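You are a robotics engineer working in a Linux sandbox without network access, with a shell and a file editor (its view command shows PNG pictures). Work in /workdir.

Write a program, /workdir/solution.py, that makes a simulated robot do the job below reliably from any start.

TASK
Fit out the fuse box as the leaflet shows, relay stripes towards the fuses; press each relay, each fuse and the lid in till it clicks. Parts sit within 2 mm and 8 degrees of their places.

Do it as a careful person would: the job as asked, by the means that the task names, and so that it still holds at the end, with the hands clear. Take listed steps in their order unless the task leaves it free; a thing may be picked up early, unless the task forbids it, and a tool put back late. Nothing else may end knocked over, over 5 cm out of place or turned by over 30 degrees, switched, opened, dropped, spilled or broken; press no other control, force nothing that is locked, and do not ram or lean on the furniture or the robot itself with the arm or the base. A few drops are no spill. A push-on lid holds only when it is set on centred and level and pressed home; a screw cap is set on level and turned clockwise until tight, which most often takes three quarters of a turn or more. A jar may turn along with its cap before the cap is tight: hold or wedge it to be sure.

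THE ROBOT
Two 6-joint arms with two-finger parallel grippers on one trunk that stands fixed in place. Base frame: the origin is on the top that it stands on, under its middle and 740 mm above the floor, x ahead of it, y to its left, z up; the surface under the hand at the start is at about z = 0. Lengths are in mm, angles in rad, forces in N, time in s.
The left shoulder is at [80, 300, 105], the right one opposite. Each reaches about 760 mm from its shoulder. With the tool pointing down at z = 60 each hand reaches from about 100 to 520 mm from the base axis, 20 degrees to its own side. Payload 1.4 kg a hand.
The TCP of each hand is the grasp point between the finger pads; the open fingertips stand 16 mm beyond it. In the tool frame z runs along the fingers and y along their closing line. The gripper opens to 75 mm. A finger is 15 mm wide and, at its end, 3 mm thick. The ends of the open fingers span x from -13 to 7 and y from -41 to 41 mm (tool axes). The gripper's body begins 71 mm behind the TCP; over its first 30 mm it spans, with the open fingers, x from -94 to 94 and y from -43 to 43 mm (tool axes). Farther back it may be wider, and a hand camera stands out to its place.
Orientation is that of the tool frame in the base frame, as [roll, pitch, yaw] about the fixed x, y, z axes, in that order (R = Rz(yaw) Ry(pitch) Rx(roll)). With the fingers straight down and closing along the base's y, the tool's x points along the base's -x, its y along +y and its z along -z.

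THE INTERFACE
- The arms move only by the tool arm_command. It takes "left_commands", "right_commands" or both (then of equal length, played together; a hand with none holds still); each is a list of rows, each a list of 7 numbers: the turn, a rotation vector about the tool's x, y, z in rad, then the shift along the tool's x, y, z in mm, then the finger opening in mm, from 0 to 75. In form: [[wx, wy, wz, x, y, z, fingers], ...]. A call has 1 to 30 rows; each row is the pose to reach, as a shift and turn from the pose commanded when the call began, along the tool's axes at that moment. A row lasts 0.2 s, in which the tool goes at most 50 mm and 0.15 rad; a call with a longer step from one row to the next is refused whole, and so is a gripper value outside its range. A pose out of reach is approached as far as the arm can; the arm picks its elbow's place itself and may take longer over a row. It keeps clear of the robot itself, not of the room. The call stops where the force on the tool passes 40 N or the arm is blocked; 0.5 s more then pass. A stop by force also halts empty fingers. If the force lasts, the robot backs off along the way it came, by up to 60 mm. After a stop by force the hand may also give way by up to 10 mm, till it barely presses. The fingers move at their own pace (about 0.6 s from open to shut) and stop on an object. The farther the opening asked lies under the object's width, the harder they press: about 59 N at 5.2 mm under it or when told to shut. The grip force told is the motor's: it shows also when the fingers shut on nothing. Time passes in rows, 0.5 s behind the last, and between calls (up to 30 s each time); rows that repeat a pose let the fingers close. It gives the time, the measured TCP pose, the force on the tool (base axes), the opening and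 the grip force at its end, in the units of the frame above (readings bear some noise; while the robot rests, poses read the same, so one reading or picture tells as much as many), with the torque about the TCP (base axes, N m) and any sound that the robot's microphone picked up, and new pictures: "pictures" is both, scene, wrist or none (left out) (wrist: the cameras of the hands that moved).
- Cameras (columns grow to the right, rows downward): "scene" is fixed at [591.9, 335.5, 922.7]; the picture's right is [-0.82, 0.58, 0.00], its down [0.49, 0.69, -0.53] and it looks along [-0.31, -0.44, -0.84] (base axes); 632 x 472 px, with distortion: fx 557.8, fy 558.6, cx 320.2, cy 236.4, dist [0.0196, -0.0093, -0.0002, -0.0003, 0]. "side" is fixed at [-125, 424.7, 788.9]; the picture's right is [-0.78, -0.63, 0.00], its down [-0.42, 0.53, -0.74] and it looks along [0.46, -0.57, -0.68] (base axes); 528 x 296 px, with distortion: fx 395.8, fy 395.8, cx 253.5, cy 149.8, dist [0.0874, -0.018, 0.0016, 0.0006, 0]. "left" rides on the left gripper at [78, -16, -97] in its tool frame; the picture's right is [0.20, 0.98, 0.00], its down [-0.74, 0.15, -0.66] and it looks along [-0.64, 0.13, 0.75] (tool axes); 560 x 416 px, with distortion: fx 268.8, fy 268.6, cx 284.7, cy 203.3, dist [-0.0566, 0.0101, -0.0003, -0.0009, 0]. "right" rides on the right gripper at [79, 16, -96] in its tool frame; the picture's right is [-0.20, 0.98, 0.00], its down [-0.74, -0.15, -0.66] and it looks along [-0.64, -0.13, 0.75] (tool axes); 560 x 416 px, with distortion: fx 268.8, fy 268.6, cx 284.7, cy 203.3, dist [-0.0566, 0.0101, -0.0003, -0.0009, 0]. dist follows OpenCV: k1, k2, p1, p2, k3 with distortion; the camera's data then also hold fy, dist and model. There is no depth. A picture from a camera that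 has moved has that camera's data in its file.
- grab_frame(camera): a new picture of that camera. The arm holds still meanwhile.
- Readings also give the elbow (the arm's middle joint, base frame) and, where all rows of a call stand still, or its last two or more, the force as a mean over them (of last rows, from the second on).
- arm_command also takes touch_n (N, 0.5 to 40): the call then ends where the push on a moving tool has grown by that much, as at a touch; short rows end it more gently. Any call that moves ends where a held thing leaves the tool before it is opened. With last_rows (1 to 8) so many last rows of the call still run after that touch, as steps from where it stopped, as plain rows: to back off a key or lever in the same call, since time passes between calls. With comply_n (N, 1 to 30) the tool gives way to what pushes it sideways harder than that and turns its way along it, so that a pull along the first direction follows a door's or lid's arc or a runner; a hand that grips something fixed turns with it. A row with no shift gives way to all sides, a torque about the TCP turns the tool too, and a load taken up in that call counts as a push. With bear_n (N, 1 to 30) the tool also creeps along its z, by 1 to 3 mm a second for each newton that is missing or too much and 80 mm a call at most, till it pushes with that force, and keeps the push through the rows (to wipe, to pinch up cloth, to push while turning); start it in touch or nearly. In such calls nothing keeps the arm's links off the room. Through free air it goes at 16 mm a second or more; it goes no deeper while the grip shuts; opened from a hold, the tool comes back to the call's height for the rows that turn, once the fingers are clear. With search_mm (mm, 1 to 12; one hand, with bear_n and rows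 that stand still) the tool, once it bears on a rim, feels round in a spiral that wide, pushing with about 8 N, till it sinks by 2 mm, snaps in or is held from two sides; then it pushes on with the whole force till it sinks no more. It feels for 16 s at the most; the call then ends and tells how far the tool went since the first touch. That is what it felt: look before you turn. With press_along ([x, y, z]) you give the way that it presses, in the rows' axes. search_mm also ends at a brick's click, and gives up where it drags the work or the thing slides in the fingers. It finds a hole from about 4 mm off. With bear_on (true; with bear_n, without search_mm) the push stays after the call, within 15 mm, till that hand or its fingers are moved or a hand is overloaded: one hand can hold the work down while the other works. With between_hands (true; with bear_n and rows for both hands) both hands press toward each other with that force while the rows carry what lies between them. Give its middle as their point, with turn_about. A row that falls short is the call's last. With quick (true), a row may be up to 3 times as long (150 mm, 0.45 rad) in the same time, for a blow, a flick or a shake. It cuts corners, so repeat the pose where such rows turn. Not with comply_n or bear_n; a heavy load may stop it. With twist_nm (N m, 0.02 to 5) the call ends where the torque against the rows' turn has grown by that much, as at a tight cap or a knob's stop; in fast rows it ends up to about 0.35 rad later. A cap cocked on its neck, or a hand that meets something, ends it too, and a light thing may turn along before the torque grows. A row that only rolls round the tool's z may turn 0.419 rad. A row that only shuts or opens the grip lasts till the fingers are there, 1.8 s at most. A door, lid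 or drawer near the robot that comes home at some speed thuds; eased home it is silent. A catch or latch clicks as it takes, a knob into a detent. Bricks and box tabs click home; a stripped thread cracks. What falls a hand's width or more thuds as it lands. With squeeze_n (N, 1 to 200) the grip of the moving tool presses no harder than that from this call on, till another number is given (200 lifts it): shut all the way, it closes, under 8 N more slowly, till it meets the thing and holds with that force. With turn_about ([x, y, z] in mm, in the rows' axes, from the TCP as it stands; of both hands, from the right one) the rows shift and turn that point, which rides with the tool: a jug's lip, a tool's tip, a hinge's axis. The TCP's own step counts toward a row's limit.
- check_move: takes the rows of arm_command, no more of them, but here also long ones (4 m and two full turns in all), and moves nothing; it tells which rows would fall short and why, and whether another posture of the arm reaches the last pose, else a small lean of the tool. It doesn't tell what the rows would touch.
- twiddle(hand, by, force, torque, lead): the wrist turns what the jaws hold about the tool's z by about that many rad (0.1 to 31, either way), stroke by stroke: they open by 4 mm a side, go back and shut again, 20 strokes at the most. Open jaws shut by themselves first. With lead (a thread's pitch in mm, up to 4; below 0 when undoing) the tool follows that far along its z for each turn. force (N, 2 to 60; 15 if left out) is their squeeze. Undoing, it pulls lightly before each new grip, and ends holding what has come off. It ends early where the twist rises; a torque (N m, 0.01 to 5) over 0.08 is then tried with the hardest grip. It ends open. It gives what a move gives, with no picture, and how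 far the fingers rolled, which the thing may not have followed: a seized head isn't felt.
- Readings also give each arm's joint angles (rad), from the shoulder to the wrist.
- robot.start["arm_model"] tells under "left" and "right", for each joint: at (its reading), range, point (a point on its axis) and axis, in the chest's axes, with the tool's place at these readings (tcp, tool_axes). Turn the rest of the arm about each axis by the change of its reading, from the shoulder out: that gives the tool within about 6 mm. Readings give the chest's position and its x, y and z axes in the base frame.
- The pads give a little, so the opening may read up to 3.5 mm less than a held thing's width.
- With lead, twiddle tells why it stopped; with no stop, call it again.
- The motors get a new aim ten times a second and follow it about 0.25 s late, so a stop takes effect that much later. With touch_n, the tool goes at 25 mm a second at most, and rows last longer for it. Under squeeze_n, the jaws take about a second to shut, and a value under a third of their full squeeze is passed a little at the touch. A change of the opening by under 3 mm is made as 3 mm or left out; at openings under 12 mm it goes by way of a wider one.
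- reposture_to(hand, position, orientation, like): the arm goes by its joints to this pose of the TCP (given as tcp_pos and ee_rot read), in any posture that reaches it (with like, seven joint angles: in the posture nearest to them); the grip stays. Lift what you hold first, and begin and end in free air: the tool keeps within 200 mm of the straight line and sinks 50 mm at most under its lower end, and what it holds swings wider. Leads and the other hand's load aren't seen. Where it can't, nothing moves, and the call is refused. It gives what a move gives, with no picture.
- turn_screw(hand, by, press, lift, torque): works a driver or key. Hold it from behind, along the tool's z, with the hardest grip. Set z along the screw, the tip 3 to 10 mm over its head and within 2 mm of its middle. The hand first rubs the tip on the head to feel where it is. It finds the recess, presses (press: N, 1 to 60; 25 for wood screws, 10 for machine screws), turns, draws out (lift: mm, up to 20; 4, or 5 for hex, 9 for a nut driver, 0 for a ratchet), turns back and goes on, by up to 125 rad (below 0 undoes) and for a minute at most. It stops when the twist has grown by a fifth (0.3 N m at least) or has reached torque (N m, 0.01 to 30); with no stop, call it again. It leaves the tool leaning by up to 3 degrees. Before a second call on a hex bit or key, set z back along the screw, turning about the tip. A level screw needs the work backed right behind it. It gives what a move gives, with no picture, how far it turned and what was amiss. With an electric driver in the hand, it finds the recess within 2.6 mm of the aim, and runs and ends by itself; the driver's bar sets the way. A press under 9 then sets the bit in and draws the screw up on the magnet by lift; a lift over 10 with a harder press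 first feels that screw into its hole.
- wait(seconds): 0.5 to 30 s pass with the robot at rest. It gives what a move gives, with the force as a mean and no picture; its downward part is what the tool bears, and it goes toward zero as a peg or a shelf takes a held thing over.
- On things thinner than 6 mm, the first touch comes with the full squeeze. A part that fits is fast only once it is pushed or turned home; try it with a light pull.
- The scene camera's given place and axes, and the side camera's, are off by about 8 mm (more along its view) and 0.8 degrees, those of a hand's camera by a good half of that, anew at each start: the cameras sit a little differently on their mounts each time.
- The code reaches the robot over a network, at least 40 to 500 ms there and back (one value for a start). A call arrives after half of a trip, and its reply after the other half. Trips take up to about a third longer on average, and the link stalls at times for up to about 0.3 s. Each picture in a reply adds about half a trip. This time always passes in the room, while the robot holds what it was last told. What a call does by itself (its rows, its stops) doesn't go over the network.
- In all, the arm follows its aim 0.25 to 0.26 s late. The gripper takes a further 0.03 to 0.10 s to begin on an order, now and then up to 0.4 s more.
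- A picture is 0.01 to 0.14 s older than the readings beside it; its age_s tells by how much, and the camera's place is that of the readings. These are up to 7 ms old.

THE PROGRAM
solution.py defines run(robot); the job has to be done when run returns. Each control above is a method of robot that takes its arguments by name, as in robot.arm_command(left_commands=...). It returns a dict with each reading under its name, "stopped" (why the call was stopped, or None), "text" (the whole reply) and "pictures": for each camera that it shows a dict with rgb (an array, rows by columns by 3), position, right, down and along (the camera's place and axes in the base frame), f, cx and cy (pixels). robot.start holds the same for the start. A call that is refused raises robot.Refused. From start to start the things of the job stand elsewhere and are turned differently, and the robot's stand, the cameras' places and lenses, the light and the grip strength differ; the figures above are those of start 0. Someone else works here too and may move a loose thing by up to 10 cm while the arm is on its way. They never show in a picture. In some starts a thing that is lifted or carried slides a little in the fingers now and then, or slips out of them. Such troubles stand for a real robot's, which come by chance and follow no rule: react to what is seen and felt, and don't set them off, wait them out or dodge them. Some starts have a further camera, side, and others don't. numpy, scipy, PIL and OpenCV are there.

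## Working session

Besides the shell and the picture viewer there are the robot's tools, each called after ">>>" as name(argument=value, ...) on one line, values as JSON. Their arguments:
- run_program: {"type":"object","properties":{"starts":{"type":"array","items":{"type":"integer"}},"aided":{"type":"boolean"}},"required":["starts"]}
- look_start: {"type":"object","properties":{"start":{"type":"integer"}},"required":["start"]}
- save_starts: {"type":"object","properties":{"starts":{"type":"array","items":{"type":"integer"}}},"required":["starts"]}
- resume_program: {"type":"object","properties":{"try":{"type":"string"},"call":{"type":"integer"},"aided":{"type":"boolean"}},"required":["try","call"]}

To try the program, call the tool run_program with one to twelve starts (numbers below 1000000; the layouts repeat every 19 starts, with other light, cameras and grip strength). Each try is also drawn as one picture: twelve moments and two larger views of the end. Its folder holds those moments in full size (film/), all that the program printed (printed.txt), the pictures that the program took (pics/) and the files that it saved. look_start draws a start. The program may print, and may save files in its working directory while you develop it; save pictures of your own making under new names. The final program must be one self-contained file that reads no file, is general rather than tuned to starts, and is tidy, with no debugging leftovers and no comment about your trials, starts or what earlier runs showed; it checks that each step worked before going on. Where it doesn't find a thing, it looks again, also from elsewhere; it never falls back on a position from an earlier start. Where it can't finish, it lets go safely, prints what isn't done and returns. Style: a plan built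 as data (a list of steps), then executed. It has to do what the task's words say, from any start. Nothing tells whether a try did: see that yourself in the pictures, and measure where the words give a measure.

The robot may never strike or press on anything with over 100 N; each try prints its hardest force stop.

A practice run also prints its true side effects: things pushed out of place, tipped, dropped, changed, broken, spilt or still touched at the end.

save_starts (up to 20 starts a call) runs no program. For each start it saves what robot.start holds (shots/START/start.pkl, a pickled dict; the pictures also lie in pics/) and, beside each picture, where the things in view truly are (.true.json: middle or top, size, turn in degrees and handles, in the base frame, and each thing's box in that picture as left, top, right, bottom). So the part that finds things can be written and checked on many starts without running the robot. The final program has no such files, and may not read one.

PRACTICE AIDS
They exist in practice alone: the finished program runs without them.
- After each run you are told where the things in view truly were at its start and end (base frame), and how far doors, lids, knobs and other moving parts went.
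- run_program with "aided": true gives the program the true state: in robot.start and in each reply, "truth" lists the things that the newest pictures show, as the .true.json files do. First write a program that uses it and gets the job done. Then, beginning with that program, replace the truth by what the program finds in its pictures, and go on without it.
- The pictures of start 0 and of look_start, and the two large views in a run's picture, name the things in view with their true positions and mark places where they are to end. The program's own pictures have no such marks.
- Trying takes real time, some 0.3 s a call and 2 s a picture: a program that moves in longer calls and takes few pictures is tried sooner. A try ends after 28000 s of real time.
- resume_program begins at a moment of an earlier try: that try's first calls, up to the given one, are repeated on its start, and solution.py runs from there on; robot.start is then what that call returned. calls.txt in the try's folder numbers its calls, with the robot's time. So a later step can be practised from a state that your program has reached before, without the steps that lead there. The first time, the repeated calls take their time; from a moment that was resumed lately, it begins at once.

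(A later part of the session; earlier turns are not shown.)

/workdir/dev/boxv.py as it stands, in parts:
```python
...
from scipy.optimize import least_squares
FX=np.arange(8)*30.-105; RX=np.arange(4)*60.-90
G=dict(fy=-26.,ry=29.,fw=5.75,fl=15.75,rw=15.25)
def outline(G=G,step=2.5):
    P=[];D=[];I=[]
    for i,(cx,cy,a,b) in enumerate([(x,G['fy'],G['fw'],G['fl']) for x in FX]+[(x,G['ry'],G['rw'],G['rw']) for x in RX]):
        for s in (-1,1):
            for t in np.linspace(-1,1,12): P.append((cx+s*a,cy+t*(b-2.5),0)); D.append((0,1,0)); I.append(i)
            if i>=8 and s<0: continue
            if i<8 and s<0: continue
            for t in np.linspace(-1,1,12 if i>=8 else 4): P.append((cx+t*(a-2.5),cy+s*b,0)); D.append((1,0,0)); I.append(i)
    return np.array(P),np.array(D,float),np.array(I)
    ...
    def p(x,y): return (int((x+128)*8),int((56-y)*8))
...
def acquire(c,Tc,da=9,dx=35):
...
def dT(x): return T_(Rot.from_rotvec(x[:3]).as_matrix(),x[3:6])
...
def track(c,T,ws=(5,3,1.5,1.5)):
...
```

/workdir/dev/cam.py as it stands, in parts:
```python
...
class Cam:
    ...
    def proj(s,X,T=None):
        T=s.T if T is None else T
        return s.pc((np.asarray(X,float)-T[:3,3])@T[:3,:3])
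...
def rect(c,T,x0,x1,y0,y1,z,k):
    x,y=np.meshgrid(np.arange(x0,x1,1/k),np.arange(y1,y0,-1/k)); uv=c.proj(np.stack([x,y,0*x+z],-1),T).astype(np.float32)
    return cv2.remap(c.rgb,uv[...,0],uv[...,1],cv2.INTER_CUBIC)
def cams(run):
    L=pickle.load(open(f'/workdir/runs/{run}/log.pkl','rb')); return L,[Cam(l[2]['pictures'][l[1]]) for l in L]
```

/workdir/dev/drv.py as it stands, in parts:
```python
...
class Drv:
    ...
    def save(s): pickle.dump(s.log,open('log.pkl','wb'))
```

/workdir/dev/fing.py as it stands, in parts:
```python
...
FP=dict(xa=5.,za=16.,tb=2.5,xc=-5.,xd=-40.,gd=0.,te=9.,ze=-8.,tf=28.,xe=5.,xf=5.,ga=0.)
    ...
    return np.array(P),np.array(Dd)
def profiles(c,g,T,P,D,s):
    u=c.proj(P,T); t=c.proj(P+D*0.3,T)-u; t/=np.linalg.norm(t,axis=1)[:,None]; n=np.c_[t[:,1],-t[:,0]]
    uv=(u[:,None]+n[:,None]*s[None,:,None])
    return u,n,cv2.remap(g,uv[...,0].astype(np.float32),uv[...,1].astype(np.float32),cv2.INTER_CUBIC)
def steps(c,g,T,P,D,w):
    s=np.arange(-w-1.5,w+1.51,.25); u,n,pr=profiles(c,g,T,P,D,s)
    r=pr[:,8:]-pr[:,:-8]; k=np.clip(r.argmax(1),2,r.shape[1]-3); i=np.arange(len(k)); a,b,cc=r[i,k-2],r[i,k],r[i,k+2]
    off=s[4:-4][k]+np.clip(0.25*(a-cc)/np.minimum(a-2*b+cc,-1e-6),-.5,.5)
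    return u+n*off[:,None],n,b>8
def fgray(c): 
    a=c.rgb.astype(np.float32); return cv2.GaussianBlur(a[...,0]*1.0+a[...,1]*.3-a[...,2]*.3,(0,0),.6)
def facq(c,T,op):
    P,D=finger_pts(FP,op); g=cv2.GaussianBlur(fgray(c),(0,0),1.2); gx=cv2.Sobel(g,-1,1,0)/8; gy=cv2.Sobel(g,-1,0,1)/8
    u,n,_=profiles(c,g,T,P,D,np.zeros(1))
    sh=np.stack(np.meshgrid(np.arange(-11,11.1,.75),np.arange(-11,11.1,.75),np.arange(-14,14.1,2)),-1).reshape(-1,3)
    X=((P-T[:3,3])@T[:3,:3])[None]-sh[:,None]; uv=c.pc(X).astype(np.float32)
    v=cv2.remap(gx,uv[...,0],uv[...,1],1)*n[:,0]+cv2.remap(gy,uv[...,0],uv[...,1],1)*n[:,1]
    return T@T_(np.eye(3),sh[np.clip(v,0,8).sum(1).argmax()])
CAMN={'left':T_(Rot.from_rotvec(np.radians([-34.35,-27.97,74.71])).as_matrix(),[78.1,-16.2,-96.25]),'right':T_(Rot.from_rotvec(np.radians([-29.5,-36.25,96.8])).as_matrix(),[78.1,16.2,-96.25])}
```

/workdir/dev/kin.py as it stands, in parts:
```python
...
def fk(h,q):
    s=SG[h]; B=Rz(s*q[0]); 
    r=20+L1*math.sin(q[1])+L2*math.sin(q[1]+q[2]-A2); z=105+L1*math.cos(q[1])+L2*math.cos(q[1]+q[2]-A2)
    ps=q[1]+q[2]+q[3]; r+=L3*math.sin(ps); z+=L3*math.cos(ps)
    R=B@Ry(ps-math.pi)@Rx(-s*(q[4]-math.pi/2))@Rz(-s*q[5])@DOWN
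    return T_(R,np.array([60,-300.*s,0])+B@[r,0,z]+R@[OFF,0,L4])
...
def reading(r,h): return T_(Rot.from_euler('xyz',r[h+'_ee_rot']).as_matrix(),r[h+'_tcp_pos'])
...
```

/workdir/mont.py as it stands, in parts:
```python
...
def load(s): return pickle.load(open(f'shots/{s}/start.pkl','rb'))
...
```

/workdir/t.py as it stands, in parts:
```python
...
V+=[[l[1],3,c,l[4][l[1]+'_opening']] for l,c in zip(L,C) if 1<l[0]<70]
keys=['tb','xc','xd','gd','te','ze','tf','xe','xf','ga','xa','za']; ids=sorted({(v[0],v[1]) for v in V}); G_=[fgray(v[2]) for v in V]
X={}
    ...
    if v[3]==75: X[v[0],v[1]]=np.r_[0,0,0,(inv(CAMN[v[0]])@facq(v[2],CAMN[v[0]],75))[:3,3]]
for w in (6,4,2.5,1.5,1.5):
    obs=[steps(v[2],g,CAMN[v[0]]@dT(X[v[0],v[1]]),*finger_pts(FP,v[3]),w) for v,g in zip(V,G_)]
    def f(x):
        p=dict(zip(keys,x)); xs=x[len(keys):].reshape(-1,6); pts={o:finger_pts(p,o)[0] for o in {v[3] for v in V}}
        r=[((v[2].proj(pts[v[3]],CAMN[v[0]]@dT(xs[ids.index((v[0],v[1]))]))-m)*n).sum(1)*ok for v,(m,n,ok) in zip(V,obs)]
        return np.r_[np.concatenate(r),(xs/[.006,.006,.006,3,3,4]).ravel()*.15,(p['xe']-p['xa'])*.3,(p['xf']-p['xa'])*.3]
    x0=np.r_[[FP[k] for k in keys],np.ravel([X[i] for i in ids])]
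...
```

```bash
cd /workdir; python3 - <<'E'
import re
s=open('dev/fing.py').read()
a=s.index('FP=dict'); b=s.index('def profiles')
s=s[:a]+'''FP=dict(tb=2.7,xc=-7.,x1=-20.,x2=-39.,g1=.4,g2=1.1,t1=8.,t2=17.,ze=-10.)
XA,ZA=5.,16.
def finger_pts(p,op):
    A=(XA,0,ZA);B=(XA,p['tb'],ZA);C=(p['xc'],0,ZA);D1=(p['x1'],p['g1'],0);D2=(p['x2'],p['g2'],-18);E=(XA,p['t1'],p['ze']);F=(XA,p['t2'],-32)
    P=[];Dd=[]
    for s in (-1,1):
        for a,b,ts in ((A,B,(.35,.45,.55,.65)),(C,A,(.3,.5,.7)),(D1,C,np.linspace(.05,.85,6)),(D2,D1,np.linspace(.05,.95,6)),(B,E,np.linspace(.12,.85,8)),(E,F,np.linspace(.15,1,8))):
            a=(np.array(a)+[0,op/2,0])*[1,s,1]; b=(np.array(b)+[0,op/2,0])*[1,s,1]
            for t in ts: P.append(a+(b-a)*t); Dd.append(s*(b-a)/np.linalg.norm(b-a))
    return np.array(P),np.array(Dd)
'''+s[b:]
open('dev/fing.py','w').write(s)
s=open('t.py').read()
s=s.replace("keys=['tb','xc','xd','gd','te','ze','tf','xe','xf','ga','xa','za']","keys=list(FP)").replace(",(p['xe']-p['xa'])*.3,(p['xf']-p['xa'])*.3]","]").replace("for w in (6,4,2.5,1.5,1.5)","for w in (5,3,2,1.5,1.5)")
open('t.py','w').write(s)
E
time python3 t.py; cp t.py dev/fit_fingers.py
```

```text
{'tb': 2.82, 'xc': -6.27, 'x1': -19.86, 'x2': -36.23, 'g1': -0.01, 'g2': 1.24, 't1': 7.57, 't2': 16.55, 'ze': -10.65} 0.10633236920569397
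{'tb': 2.82, 'xc': -5.96, 'x1': -19.89, 'x2': -36.82, 'g1': 0.02, 'g2': 1.35, 't1': 7.6, 't2': 16.57, 'ze': -10.69} 0.09320256800439006
{'tb': 2.8, 'xc': -5.95, 'x1': -20.06, 'x2': -37.01, 'g1': 0.06, 'g2': 1.4, 't1': 7.62, 't2': 16.56, 'ze': -10.76} 0.08573829618446811
{'tb': 2.81, 'xc': -5.97, 'x1': -20.21, 'x2': -37.01, 'g1': 0.1, 'g2': 1.4, 't1': 7.63, 't2': 16.55, 'ze': -10.79} 0.0831600314463321
{'tb': 2.81, 'xc': -5.96, 'x1': -20.24, 'x2': -37.04, 'g1': 0.11, 'g2': 1.41, 't1': 7.63, 't2': 16.55, 'ze': -10.81} 0.08280910142605055
[-0.16  0.01  0.01 -0.1  -0.04 -0.85] [0.28 0.32 0.27 3.32 2.84 4.93]
[[  0.36  -0.09  -0.     0.01   3.28   9.78]
 [ -0.01   0.01  -0.22  -0.57  -4.   -10.22]
 [ -0.26   0.16  -0.12  -0.66  -0.64  -2.92]
 [ -0.26  -0.47  -0.01   5.65   5.62  -0.28]
 [ -0.61   0.34  -0.24  -1.28   0.19  -4.31]
 [ -0.57   0.23  -0.35   4.13   0.74  -4.75]]
[ 0.25  0.05 -0.09 -0.18 -0.02 -0.01  0.03 -0.   -0.1  -0.06 -0.05 -0.    0.04 -0.05 -0.01  0.    0.02  0.05  0.05 -0.06 -0.05 -0.02 -0.02 -0.04 -0.02 -0.01 -0.02 -0.
  0.    0.02 -0.    0.03  0.01  0.01  0.01  0.25  0.04 -0.11 -0.19  0.03  0.03  0.03  0.   -0.08 -0.04  0.01  0.04  0.11  0.    0.    0.03  0.02  0.04  0.05  0.05  0.02
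  0.05  0.03  0.03  0.05  0.02 -0.01 -0.01  0.04 -0.   -0.02  0.   -0.03 -0.03 -0.  ]
[0.99 0.99 0.99 1.   1.   1.   1.   0.99 1.   0.97 0.97 0.99 1.   0.97 0.97 0.99 0.96 1.   1.   0.99 1.   1.   0.99 0.97 0.96 0.99 1.   0.99 1.   1.   1.   1.   1.
 1.   1.   0.89 1.   1.   0.99 0.99 0.91 0.99 0.99 0.83]
[ 0.22  0.03 -0.06 -0.13 -0.44 -0.52 -0.07  0.    0.    0.01 -0.05 -0.17 -0.34  0.    0.    0.    0.    0.11  0.02 -0.05 -0.24 -0.31 -0.2  -0.2  -0.15 -0.17 -0.26  0.08
 -0.    0.02 -0.    0.05 -0.03 -0.   -0.08  0.29  0.04 -0.05 -0.09  0.07  0.08  0.17 -0.03 -0.06 -0.24  0.04  0.13  0.15 -0.05 -0.05 -0.    0.01  0.    0.09  0.03 -0.07
  0.07  0.   -0.14 -0.13 -0.07  0.03  0.08  0.06 -0.01 -0.03 -0.04  0.04 -0.05 -0.06]
real	0m27.819s
user	0m33.912s
sys	0m0.456s
```

```bash
cd /workdir; df -h . | tail -1; python3 - <<'E'
s=open('dev/fing.py').read()
import re
s=re.sub(r"FP=dict\(.*\)","FP=dict(tb=2.8,xc=-6.,x1=-20.2,x2=-37.,g1=.1,g2=1.4,t1=7.63,t2=16.55,ze=-10.8)",s,1)
s+='''
def fit_fingers(c,h,op=75.):
    T=facq(c,CAMN[h],op); x=np.r_[0,0,0,(inv(CAMN[h])@T)[:3,3]]; g=fgray(c); P,D=finger_pts(FP,op)
    for w in (4,2,1.5):
        m,n,ok=steps(c,g,CAMN[h]@dT(x),P,D,w)
        r=least_squares(lambda x:np.r_[((c.proj(P,CAMN[h]@dT(x))-m)*n).sum(1)*ok,x/[.005,.005,.005,3,3,5]*.15],x,loss='soft_l1',f_scale=w/6,x_scale='jac'); x=r.x
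    return CAMN[h]@dT(x)
'''
open('dev/fing.py','w').write(s)
s=open('dev/boxv.py').read()
s=s.replace("FX=np.arange(8)*30.-105; RX=np.arange(4)*60.-90","FX=(np.arange(8)-3.5)*31; RX=(np.arange(4)-1.5)*62").replace("G=dict(fy=-26.,ry=29.,fw=5.75,fl=15.75,rw=15.25)","G=dict(fy=-27.,ry=30.,fw=5.95,fl=16.3,rw=15.7)")
s=s.replace("            if i<8 and s<0: continue\n","").replace("            if i>=8 and s<0: continue\n","            if s<0: continue\n")
open('dev/boxv.py','w').write(s)
E
cat > t.py <<'E'
import sys; sys.path.insert(0,'dev')
from fing import *
np.set_printoptions(precision=2,suppress=True,linewidth=150)
out=[];sel=[]
for run,y,s0 in (('005_start3',-40,3),('005_start4',-90,4)):
  L,C=cams(run); B=T_(Rz(-np.pi/2),[310,y,50]); d=pickle.load(open(f'shots/{s0}/start.pkl','rb')); M={h:fit_fingers(Cam(d['pictures'][h]),h) for h in SG}
  for i,c in enumerate(C):
    h=L[i][1]; T0=inv(B)@c.T; T,n,s,o=track(c,acquire(c,T0,dx=25))
    out.append((run,h,ik(h,L[i][3][h]),reading(L[i][4],h),M[h],T,n,s)); sel.append((n,c,T))
pickle.dump(out,open('v/cal.pkl','wb'))
sel=[s[1:] for s in sorted(sel,key=lambda s:-s[0])[:30]]
st=np.array([rect(c,T,-145,145,-70,70,0,6) for c,T in sel]).astype(np.float32)
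st[st.sum(3)==0]=np.nan
im=np.nan_to_num(np.nanmedian(st,0)).astype(np.uint8); np.save('v/top.npy',im); g=im.mean(2)
from scipy.signal import find_peaks
def pk(v,o,sg): 
    p,_=find_peaks(v,prominence=8); return np.array([o+sg*(k+.5*(v[k-1]-v[k+1])/(v[k-1]-2*v[k]+v[k+1]))/6 for k in p])
from scipy.ndimage import gaussian_filter1d as gf
col=lambda x,w:gf(g[:,int((x+145-w)*6):int((x+145+w)*6)+1].mean(1),1.5); row=lambda y,w:gf(g[int((70-y-w)*6):int((70-y+w)*6)+1].mean(0),1.5)
print('fuse y',pk(sum(col(x,.6) for x in FX)/8,70,-1)); print('relay y',pk(sum(col(x,.6) for x in RX)/4,70,-1)); print('relay side y',pk(sum(col(x+8,.6) for x in RX)/4,70,-1))
print('fuse x',pk(row(-19,2),-145,1)); print('relay x',pk(row(30,2),-145,1)); print('relay x top',pk(row(38,.5),-145,1))
E
python3 t.py 2>&1 | grep -v -i -E "warn|nanmed"; cat > t2.py <<'E'
import sys; sys.path.insert(0,'dev')
from boxv import *
np.set_printoptions(precision=2,suppress=True,linewidth=170)
out=pickle.load(open('v/cal.pkl','rb'))
def grav(h,q):
    s=SG[h]; T=fk(h,np.r_[0,q[1:]]); ps=q[1]+q[2]+q[3]; sa=math.sin(q[1]+q[2]-A2); z=T[:3,2]; x=T[:3,0]
    w=z[0]; t4=.09*math.sin(ps)+.07*w; t3=.5*sa+t4; t2=.8*math.sin(q[1])+t3
    return np.array([0,t2,t3,t4,s*z[1]*math.cos(ps)*-1,s*T[2,1]])*[1,10,10,10,1,1]
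grp=sorted({o[:2] for o in out}); Q=[ik(o[1],o[3]) for o in out]; TQ=[grav(o[1],q) for o,q in zip(out,Q)]
DQ=[np.tanh((q-p)/.02) for q,p in zip(Q,[Q[0]]+Q)]; LAG=[np.degrees(o[2]-q) for o,q in zip(out,Q)]
for mask in ([0,0,0,0],[1,0,0,0],[1,1,0,0],[1,1,1,0],[1,1,1,1]):
    def f(x):
        g=x[:24].reshape(4,6)*np.array(mask)[:,None]; a=x[24:72].reshape(4,12); b=x[72:80].reshape(2,4); r=[]
        for o,q,tq,dq,lg in zip(out,Q,TQ,DQ,LAG):
            k=grp.index(o[:2]); p=a[k]; bb=b[k//2]
            B=T_(Rz(-np.pi/2+np.radians(bb[2])*.3),[310+bb[0],(-40,-90)[k//2]+bb[1],50+bb[3]])
            T=fk(o[1],q+np.radians(p[:6]*2+g[0]*tq+g[1]*dq+g[2]*np.tanh(tq*10)+g[3]*lg))@dT(np.r_[np.radians(p[6:9])*.3,p[9:]])
            M=o[5].copy(); M[:3,3]*=1+x[80]*.01
            U=B@M@inv(o[4]); r.append(np.r_[np.degrees(Rot.from_matrix(T[:3,:3]@U[:3,:3].T).as_rotvec())*3,T[:3,3]-U[:3,3]])
        return np.r_[np.ravel(r),x*.3]
    r=least_squares(f,np.zeros(81),loss='soft_l1',max_nfev=10); R=r.fun[:-81].reshape(-1,6)/[3,3,3,1,1,1]
    print(mask,'rms',R.std(0),'scale',1+r.x[80]*.01); print(r.x[:24].reshape(4,6)[:sum(mask)])
    if sum(mask)in(2,4): print(r.x[24:72].reshape(4,12)*([2]*6+[.3]*3+[1]*3)); print(r.x[72:80])
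E
python3 t2.py
```

```text
/dev/vda        252G  1.7G   80G   2% /
fuse y [ 45.18  14.64 -10.74 -13.69 -23.65 -30.15 -40.11 -43.18 -49.68]
relay y [ 45.75  39.72  36.51  26.18  18.06  14.08  11.5  -54.03]
relay side y [ 45.74  34.13  26.01  14.13  11.47 -12.2 ]
fuse x [-114.5  -110.17 -107.04 -102.61  -83.47  -79.15  -75.99  -71.59  -52.46  -48.11  -44.95  -40.57  -21.45  -17.1   -13.91   -9.55    9.54   13.89
   17.1    21.42   40.53   44.96   48.08   52.43   71.51   75.94   79.09   83.4   102.51  106.95  110.07  114.38]
relay x [-108.61 -103.06  -99.85  -86.32  -83.09  -77.31  -46.56  -41.    -37.84  -24.24  -21.13  -15.31   15.38   21.03   24.15   37.74   40.88   46.71
   77.35   83.09   86.18   99.82  102.88  108.67]
relay x top [-108.63  -97.25  -89.    -77.32  -46.57  -35.13  -26.96  -15.29   15.4    26.9    35.     46.7    77.34   88.94   97.02  108.65  133.58]
[0, 0, 0, 0] rms [0.56 0.28 0.2  1.12 1.03 1.6 ] scale 0.9957816646668929
[]
[1, 0, 0, 0] rms [0.53 0.25 0.19 1.04 0.94 1.51] scale 0.9981106652910784
[[ 0.    0.04  0.14  0.45  0.21 -0.31]]
[1, 1, 0, 0] rms [0.54 0.25 0.14 1.02 0.87 1.52] scale 0.9964468317724102
[[ 0.    0.05  0.18  0.45  0.24 -0.17]
 [-0.1  -0.04 -0.02  0.02 -0.02 -0.02]]
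[[ 0.59 -0.64 -0.31 -0.98  0.54  1.59  0.18  0.04 -0.03  0.52 -0.09 -0.77]
 [-1.1  -0.03 -0.9   1.04 -0.55 -0.19  0.    0.13 -0.02  0.61  0.28  0.44]
 [ 1.74 -2.47  1.66 -5.06 -0.77  0.87  0.22  0.04 -0.02  0.16  0.06 -1.35]
 [-1.83  0.59 -1.89  1.83 -1.59 -3.86 -0.08  0.16 -0.08  0.57 -0.05  0.87]]
[-0.32 -1.95 -1.88  0.28  1.7  -3.81 -4.5   0.67]
[1, 1, 1, 0] rms [0.5  0.24 0.14 0.87 0.74 1.41] scale 0.9965096467261267
[[ 0.    0.05  0.16  0.22 -0.1  -0.39]
 [-0.1  -0.03 -0.01  0.01 -0.   -0.03]
 [-0.   -0.27 -0.19  0.14  0.15  0.06]]
[1, 1, 1, 1] rms [0.5  0.24 0.14 0.88 0.74 1.42] scale 0.9965365138704503
[[ 0.    0.04  0.16  0.23 -0.1  -0.4 ]
 [-0.1  -0.08 -0.04 -0.    0.02 -0.02]
 [-0.   -0.27 -0.18  0.14  0.16  0.06]
 [-0.03  0.2   0.1   0.09 -0.07 -0.01]]
[[ 0.63 -0.28 -0.11 -1.01  0.52  1.56  0.19  0.03 -0.03  0.55 -0.13 -0.88]
 [-1.13  0.19 -0.57  1.01 -0.55 -0.16  0.    0.13 -0.02  0.57  0.27  0.46]
 [ 1.83 -1.78  1.52 -4.87 -0.62  0.77  0.21  0.02 -0.01  0.13 -0.06 -1.86]
 [-2.01  0.81 -1.55  1.8  -1.59 -3.9  -0.08  0.16 -0.09  0.54 -0.03  0.93]]
[-0.37 -2.36 -2.08  0.32  2.1  -4.87 -4.98  0.69]<stdin>:3: DeprecationWarning: 'count' is passed as positional argument
```

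```bash
cd /workdir
mkdir -p src; cat > src/a_geo.py <<'E'
"""Fits out the fuse and relay box as its leaflet shows.

Both arms first calibrate themselves on the print of the box. Each part is then
laid flat, taken from above by the left hand, passed to the right hand, which
holds it from its head, and pressed into its socket. The lid goes on last.
Lengths are in mm, angles in rad unless a name says otherwise.
"""
import itertools
import math

import cv2
import numpy as np
from scipy.optimize import least_squares
from scipy.spatial.transform import Rotation

rad = np.radians


# ------------------------------------------------------------------ frames

def turn(axis, angle):
    """Rotation(s) about the x (0), y (1) or z (2) axis, as 4x4 frames."""
    angle = np.asarray(angle, float)
    T = np.tile(np.eye(4), angle.shape + (1, 1))
    i, j = (axis + 1) % 3, (axis + 2) % 3
    T[..., i, i] = T[..., j, j] = np.cos(angle)
    T[..., j, i] = np.sin(angle)
    T[..., i, j] = -T[..., j, i]
    return T


def shift(x=0.0, y=0.0, z=0.0):
    x, y, z = np.broadcast_arrays(x, y, z)
    T = np.tile(np.eye(4), x.shape + (1, 1))
    T[..., 0, 3], T[..., 1, 3], T[..., 2, 3] = x, y, z
    return T


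def planar(x, y, yaw, z=0.0):
    return shift(x, y, z) @ turn(2, yaw)


def frame(six):
    """Frame from a rotation vector and a shift."""
    T = shift(*six[3:6])
    T[:3, :3] = cv2.Rodrigues(np.array(six[:3], float))[0]
    return T


def six(T):
    return np.r_[Rotation.from_matrix(T[:3, :3]).as_rotvec(), T[:3, 3]]


def inv(T):
    return np.linalg.inv(T)


def place(T, points):
    """Points (n, 3) as seen from outside the frame(s) T."""
    return np.asarray(points, float) @ np.swapaxes(T[..., :3, :3], -1, -2) + T[..., None, :3, 3]


def spot(T, point):
    return T[..., :3, :3] @ np.asarray(point, float) + T[..., :3, 3]


def yaw_of(T):
    return math.atan2(T[1, 0], T[0, 0])


def gap(A, B):
    """Distance and angle between two frames."""
    d = six(inv(A) @ B)
    return np.linalg.norm(d[3:]), np.linalg.norm(d[:3])


def blend(A, B, count):
    """Frames on the straight way from A (left out) to B."""
    w = six(inv(A) @ B)[:3]
    out = []
    for t in np.arange(1, count + 1) / count:
        T = A @ frame(np.r_[w * t, 0, 0, 0])
        T[:3, 3] = A[:3, 3] + t * (B[:3, 3] - A[:3, 3])
        out.append(T)
    return np.array(out)


def grid(*axes):
    """All combinations of the given values, one array for each axis."""
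    return [a.ravel() for a in np.meshgrid(*axes, indexing="ij")]


DOWN = turn(1, math.pi)  # tool pointing down, closing along y


# -------------------------------------------------------------- kinematics

UPPER, FORE, FORE_BEND, WRIST, HAND, CRANK = 264.0, 252.24, 0.2402, 74.0, 166.3, 44.0
JOINT_LOW = np.array([-2.583, -1.535, 0.5, -1.535, 0.035, -2.059])
JOINT_HIGH = np.array([3.019, 2.059, 3.0, 1.535, 3.106, 2.059])


def chain(side, q):
    """Shoulder, elbow, both wrist joints and the tool; side is -1 (left) or 1."""
    q = np.moveaxis(np.asarray(q, float), -1, 0)
    shoulder = planar(60, -300 * side, side * q[0], 105) @ shift(20)
    elbow = shoulder @ turn(1, q[1]) @ shift(z=UPPER)
    pitch = elbow @ turn(1, q[2] - FORE_BEND) @ shift(z=FORE)
    swing = pitch @ turn(1, q[3] + FORE_BEND - math.pi) @ shift(z=-WRIST)
    tool = swing @ turn(0, side * (math.pi / 2 - q[4])) @ turn(2, -side * q[5]) @ DOWN @ shift(CRANK, 0, HAND)
    return shoulder, elbow, pitch, swing, tool


def forward(side, q):
    return chain(side, q)[-1]


def inverse(side, T):
    """Joint angles for the tool frame(s) T, NaN out of reach."""
    w = spot(T, [-CRANK, 0, -HAND]) - [60, -300 * side, 105]
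    azimuth = np.arctan2(w[..., 1], w[..., 0])
    M = turn(2, -azimuth) @ T @ DOWN
    swing = -np.arcsin(np.clip(M[..., 1, 2], -1, 1))
    pitch = np.arctan2(M[..., 0, 2], M[..., 2, 2]) + math.pi
    roll = np.arctan2(M[..., 1, 0], M[..., 1, 1])
    r = np.hypot(w[..., 0], w[..., 1]) - 20 - WRIST * np.sin(pitch)
    z = w[..., 2] - WRIST * np.cos(pitch)
    c = (r * r + z * z - UPPER ** 2 - FORE ** 2) / (2 * UPPER * FORE)
    bend = np.arccos(np.where(abs(c) <= 1, c, np.nan))
    shoulder = np.arctan2(r, z) - np.arctan2(FORE * np.sin(bend), UPPER + FORE * c)
    elbow = bend + FORE_BEND
    return np.stack([side * azimuth, shoulder, elbow, pitch - shoulder - elbow,
                     math.pi / 2 - side * swing, -side * roll], -1)


def slack(q):
    """How far joint angles are from their nearest limit."""
    return np.nan_to_num(np.minimum(q - JOINT_LOW, JOINT_HIGH - q).min(-1), nan=-9.0)
E
cat > dev/truth.py <<'E'
import json,glob
def truth(s):
    T={}
    for f in glob.glob(f'/workdir/shots/{s%19}/pics/*.true.json'):
        for t in json.load(open(f))['things']: T[(t['name'],tuple(t['centre']))]=t
    return list(T.values())
def thing(s,n): return next((t for t in truth(s) if t['name']==n),None)
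E
cat > t.py <<'E'
import sys; sys.path[:0]=['dev','src']
from a_geo import *
import kin; from truth import *
np.set_printoptions(precision=2,suppress=True,linewidth=170)
q=np.array([.3,.4,1.3,1.2,1.2,.5]); print(abs(forward(1,q)-kin.fk('right',q)).max(),abs(forward(-1,q)-kin.fk('left',q)).max(),inverse(-1,forward(-1,q)))
leans=np.array([0,5,-5,10,-10,15,-15,20,-20,25,-25,30,-30])
for s in range(19):
    b=thing(s,'fuse box'); B=planar(*b['centre'][:2],rad(b['yaw']),50); out=[]
    def best(x,y,yaws,z):
        for l in leans:
            for yw in yaws:
                T=np.array([B@shift(x,y,z+dz)@turn(2,rad(yw))@turn(1,rad(-l))@DOWN@shift(z=-16) for dz in (0,20,50)])
                if slack(inverse(1,T)).min()>.08: return l
        return 99
    print(s,[int(best((i-3.5)*31,-27,(90,-90),8)) for i in range(8)],[(int(best((i-1.5)*62,30,(90,-90),8)),int(best((i-1.5)*62,30,(0,180),8))) for i in range(4)], int(best(0,0,(0,180),50)))
# handover
rng=np.random.default_rng(0); N=400000
P=shift(rng.uniform(150,420,N),rng.uniform(-120,150,N),rng.uniform(110,220,N)); P[:,:3,:3]=Rotation.random(N,random_state=1).as_matrix()
GL=np.eye(4); GL[:3,:3]=np.c_[[0,0,1],[0,1,0],[-1,0,0]]; GL=shift(z=6)@GL@shift(z=-13)
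sl=np.minimum(slack(inverse(-1,P@GL)),slack(inverse(-1,P@GL@shift(z=-40)))); P=P[sl>.15]; sl=sl[sl>.15]; 
H=np.array([[x,y,z] for x in(-104,5) for y in (-50,50) for z in (-60,-100)]+[[95,0,-103],[-100,0,-200],[0,0,16],[-14,0,-200]])
low=place(P@GL,H)[...,2].min(-1)
for yw in (90,-90):
    for l in (-15,0,25):
        for dz in (0,60):
            T=P@shift(z=8+dz)@turn(2,rad(yw))@turn(1,rad(-l))@DOWN@shift(z=-16); sl=np.minimum(sl,slack(inverse(1,T))); low=np.minimum(low,place(T,H)[...,2].min(-1))
ok=low>100; P,sl=P[ok],sl[ok]
for k in np.argsort(-sl)[:12]: print(round(sl[k],2),P[k,:3,3],'X',P[k,:3,0],'Z',P[k,:3,2],inverse(-1,P[k]@GL),inverse(1,P[k]@turn(2,rad(90))@DOWN@shift(z=-24)))
E
python3 t.py
```

```text
5.684341886080802e-14 5.684341886080802e-14 [0.3 0.4 1.3 1.2 1.2 0.5]
0 [0, 0, 0, 0, 0, 0, 0, 0] [(0, 0), (0, 0), (0, 0), (0, 0)] 5
1 [-10, -5, 0, 0, 0, 0, 0, 0] [(-5, 10), (0, 5), (0, 0), (0, 0)] 10
2 [0, 0, 0, 0, 0, 0, 5, 10] [(0, 0), (5, 0), (5, 5), (10, 15)] -10
3 [-10, 5, 5, 0, 0, 0, 0, 0] [(15, 15), (5, 5), (0, 0), (0, 0)] 10
4 [5, 0, 0, 0, 0, 0, 0, 0] [(10, 10), (5, 0), (0, 0), (0, 0)] 10
5 [0, 0, 0, 0, 0, 0, 0, 0] [(0, 99), (0, 0), (0, 0), (0, 0)] 10
6 [0, 0, 0, 0, 0, 0, 0, 0] [(0, 0), (0, 0), (0, 0), (0, 0)] 5
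7 [0, 0, 0, 0, 0, 0, 0, 0] [(0, 0), (0, 0), (0, 0), (0, 5)] 5
8 [5, 0, 0, 0, 0, 0, 0, 0] [(0, 0), (0, 0), (0, 0), (0, 0)] 5
9 [-5, 5, 5, 0, 0, 0, 0, 0] [(0, 5), (0, 0), (0, 0), (0, 0)] 10
10 [0, 0, 0, 0, 0, 0, 0, 0] [(5, 5), (0, 0), (0, 0), (0, 0)] 5
11 [0, 0, 0, 0, 0, 0, 0, 0] [(0, 0), (0, 0), (0, 0), (5, 5)] -5
12 [0, 0, 0, 0, 0, 0, 0, 0] [(0, 0), (0, 0), (0, 0), (0, 0)] 5
13 [10, 5, 0, 0, 0, 0, 0, 0] [(15, 15), (5, 5), (5, 0), (0, 0)] 10
14 [0, 0, 0, 0, 0, 0, 0, -10] [(0, 0), (0, 0), (0, 0), (0, 10)] 5
15 [0, 0, 0, 0, 0, 0, 0, 0] [(0, 0), (0, 0), (0, 0), (5, 5)] 5
16 [0, 0, 0, 0, 0, 0, 0, 0] [(10, 10), (0, 5), (0, 0), (0, 0)] 10
17 [-20, -5, 0, 0, 0, 0, 0, 0] [(-15, 10), (0, 5), (0, 0), (0, 0)] 10
18 [0, 0, 0, 0, 0, 0, 0, 0] [(0, 0), (0, 0), (0, 0), (5, 0)] 99
0.3 [272.44  64.38 172.7 ] X [0.15 0.86 0.48] Z [-0.62 -0.3   0.73] [ 0.26 -0.01  2.08  0.92  0.51  1.15] [ 1.39  0.09  1.77  0.77  2.16 -1.58]
0.26 [206.93  52.13 198.42] X [-0.02  0.62  0.79] Z [-0.55 -0.66  0.5 ] [ 0.6  -0.4   2.05  1.05  1.05  1.71] [ 1.55 -0.33  2.27  0.27  2.14 -1.62]
0.26 [252.31  83.98 172.82] X [0.08 0.79 0.61] Z [-0.57 -0.47  0.68] [ 0.25 -0.19  2.14  1.    0.67  1.27] [ 1.42 -0.01  1.93  0.54  2.08 -1.62]
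0.24 [284.99  -4.71 191.12] X [0.15 0.8  0.58] Z [-0.71 -0.32  0.63] [0.49 0.06 1.86 0.82 0.68 1.38] [ 1.34 -0.2   2.08  0.61  2.23 -1.62]
0.24 [259.76  69.19 187.59] X [-0.01  0.6   0.8 ] Z [-0.69 -0.59  0.43] [ 0.42 -0.18  1.91  1.11  1.    1.33] [ 1.44 -0.15  2.26  0.03  2.22 -1.68]
0.23 [286.33  70.6  199.45] X [0.11 0.91 0.39] Z [-0.67 -0.22  0.71] [ 0.21 -0.01  2.04  0.91  0.41  1.09] [ 1.38  0.17  1.6   0.92  2.24 -1.65]
0.23 [264.78  61.22 172.67] X [-0.    0.63  0.78] Z [-0.68 -0.57  0.46] [ 0.42 -0.16  1.98  1.    0.96  1.35] [ 1.42 -0.15  2.29  0.03  2.2  -1.69]
0.23 [207.15  54.   205.62] X [-0.08  0.63  0.77] Z [-0.6  -0.65  0.47] [ 0.61 -0.45  2.07  1.01  1.08  1.69] [ 1.58 -0.31  2.27  0.24  2.22 -1.67]
0.23 [256.74  56.35 178.09] X [0.12 0.76 0.64] Z [-0.51 -0.5   0.7 ] [ 0.35 -0.13  2.06  0.98  0.71  1.44] [ 1.35 -0.13  2.    0.57  1.96 -1.62]
0.23 [195.54  62.79 196.42] X [-0.09  0.64  0.76] Z [-0.64 -0.62  0.45] [ 0.6  -0.52  2.15  0.99  1.07  1.64] [ 1.65 -0.23  2.26  0.2   2.33 -1.63]
0.22 [261.17  23.7  183.63] X [-0.06  0.49  0.87] Z [-0.74 -0.61  0.29] [ 0.65 -0.09  1.78  1.07  1.21  1.48] [ 1.44 -0.31  2.56 -0.29  2.28 -1.74]
0.22 [222.3   57.74 214.57] X [-0.02  0.63  0.77] Z [-0.57 -0.64  0.51] [ 0.52 -0.34  1.96  1.11  1.    1.61] [ 1.5  -0.29  2.17  0.33  2.12 -1.65]
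```

```bash
cd /workdir; ls; ls dev src runs; cat src/a_geo.py
```

```text
dev
dump.py
mont.py
pics
runs
shots
solution.py
src
start0
t.py
t2.py
t2b.py
v
dev:
__pycache__
boxv.py
cam.py
drv.py
fing.py
fit_fingers.py
kin.py
sheet.py
truth.py

runs:
002_start7
003_start0
004_start0
005_start3
005_start4
006_start0
007_start3
008_start3

src:
a_geo.py
"""Fits out the fuse and relay box as its leaflet shows.

Both arms first calibrate themselves on the print of the box. Each part is then
laid flat, taken from above by the left hand, passed to the right hand, which
holds it from its head, and pressed into its socket. The lid goes on last.
Lengths are in mm, angles in rad unless a name says otherwise.
"""
import itertools
import math

import cv2
import numpy as np
from scipy.optimize import least_squares
from scipy.spatial.transform import Rotation

rad = np.radians


# ------------------------------------------------------------------ frames

def turn(axis, angle):
    """Rotation(s) about the x (0), y (1) or z (2) axis, as 4x4 frames."""
    angle = np.asarray(angle, float)
    T = np.tile(np.eye(4), angle.shape + (1, 1))
    i, j = (axis + 1) % 3, (axis + 2) % 3
    T[..., i, i] = T[..., j, j] = np.cos(angle)
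    T[..., j, i] = np.sin(angle)
    T[..., i, j] = -T[..., j, i]
    return T


def shift(x=0.0, y=0.0, z=0.0):
    x, y, z = np.broadcast_arrays(x, y, z)
    T = np.tile(np.eye(4), x.shape + (1, 1))
    T[..., 0, 3], T[..., 1, 3], T[..., 2, 3] = x, y, z
    return T


def planar(x, y, yaw, z=0.0):
    return shift(x, y, z) @ turn(2, yaw)


def frame(six):
    """Frame from a rotation vector and a shift."""
    T = shift(*six[3:6])
    T[:3, :3] = cv2.Rodrigues(np.array(six[:3], float))[0]
    return T


def six(T):
    return np.r_[Rotation.from_matrix(T[:3, :3]).as_rotvec(), T[:3, 3]]


def inv(T):
    return np.linalg.inv(T)


def place(T, points):
    """Points (n, 3) as seen from outside the frame(s) T."""
    return np.asarray(points, float) @ np.swapaxes(T[..., :3, :3], -1, -2) + T[..., None, :3, 3]


def spot(T, point):
    return T[..., :3, :3] @ np.asarray(point, float) + T[..., :3, 3]


def yaw_of(T):
    return math.atan2(T[1, 0], T[0, 0])


def gap(A, B):
    """Distance and angle between two frames."""
    d = six(inv(A) @ B)
    return np.linalg.norm(d[3:]), np.linalg.norm(d[:3])


def blend(A, B, count):
    """Frames on the straight way from A (left out) to B."""
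    w = six(inv(A) @ B)[:3]
    out = []
    for t in np.arange(1, count + 1) / count:
        T = A @ frame(np.r_[w * t, 0, 0, 0])
        T[:3, 3] = A[:3, 3] + t * (B[:3, 3] - A[:3, 3])
        out.append(T)
    return np.array(out)


def grid(*axes):
    """All combinations of the given values, one array for each axis."""
    return [a.ravel() for a in np.meshgrid(*axes, indexing="ij")]


DOWN = turn(1, math.pi)  # tool pointing down, closing along y


# -------------------------------------------------------------- kinematics

UPPER, FORE, FORE_BEND, WRIST, HAND, CRANK = 264.0, 252.24, 0.2402, 74.0, 166.3, 44.0
JOINT_LOW = np.array([-2.583, -1.535, 0.5, -1.535, 0.035, -2.059])
JOINT_HIGH = np.array([3.019, 2.059, 3.0, 1.535, 3.106, 2.059])


def chain(side, q):
    """Shoulder, elbow, both wrist joints and the tool; side is -1 (left) or 1."""
    q = np.moveaxis(np.asarray(q, float), -1, 0)
    shoulder = planar(60, -300 * side, side * q[0], 105) @ shift(20)
    elbow = shoulder @ turn(1, q[1]) @ shift(z=UPPER)
    pitch = elbow @ turn(1, q[2] - FORE_BEND) @ shift(z=FORE)
    swing = pitch @ turn(1, q[3] + FORE_BEND - math.pi) @ shift(z=-WRIST)
    tool = swing @ turn(0, side * (math.pi / 2 - q[4])) @ turn(2, -side * q[5]) @ DOWN @ shift(CRANK, 0, HAND)
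    return shoulder, elbow, pitch, swing, tool


def forward(side, q):
    return chain(side, q)[-1]


def inverse(side, T):
    """Joint angles for the tool frame(s) T, NaN out of reach."""
    w = spot(T, [-CRANK, 0, -HAND]) - [60, -300 * side, 105]
    azimuth = np.arctan2(w[..., 1], w[..., 0])
    M = turn(2, -azimuth) @ T @ DOWN
    swing = -np.arcsin(np.clip(M[..., 1, 2], -1, 1))
    pitch = np.arctan2(M[..., 0, 2], M[..., 2, 2]) + math.pi
    roll = np.arctan2(M[..., 1, 0], M[..., 1, 1])
    r = np.hypot(w[..., 0], w[..., 1]) - 20 - WRIST * np.sin(pitch)
    z = w[..., 2] - WRIST * np.cos(pitch)
    c = (r * r + z * z - UPPER ** 2 - FORE ** 2) / (2 * UPPER * FORE)
    bend = np.arccos(np.where(abs(c) <= 1, c, np.nan))
    shoulder = np.arctan2(r, z) - np.arctan2(FORE * np.sin(bend), UPPER + FORE * c)
    elbow = bend + FORE_BEND
    return np.stack([side * azimuth, shoulder, elbow, pitch - shoulder - elbow,
                     math.pi / 2 - side * swing, -side * roll], -1)


def slack(q):
    """How far joint angles are from their nearest limit."""
    return np.nan_to_num(np.minimum(q - JOINT_LOW, JOINT_HIGH - q).min(-1), nan=-9.0)
```

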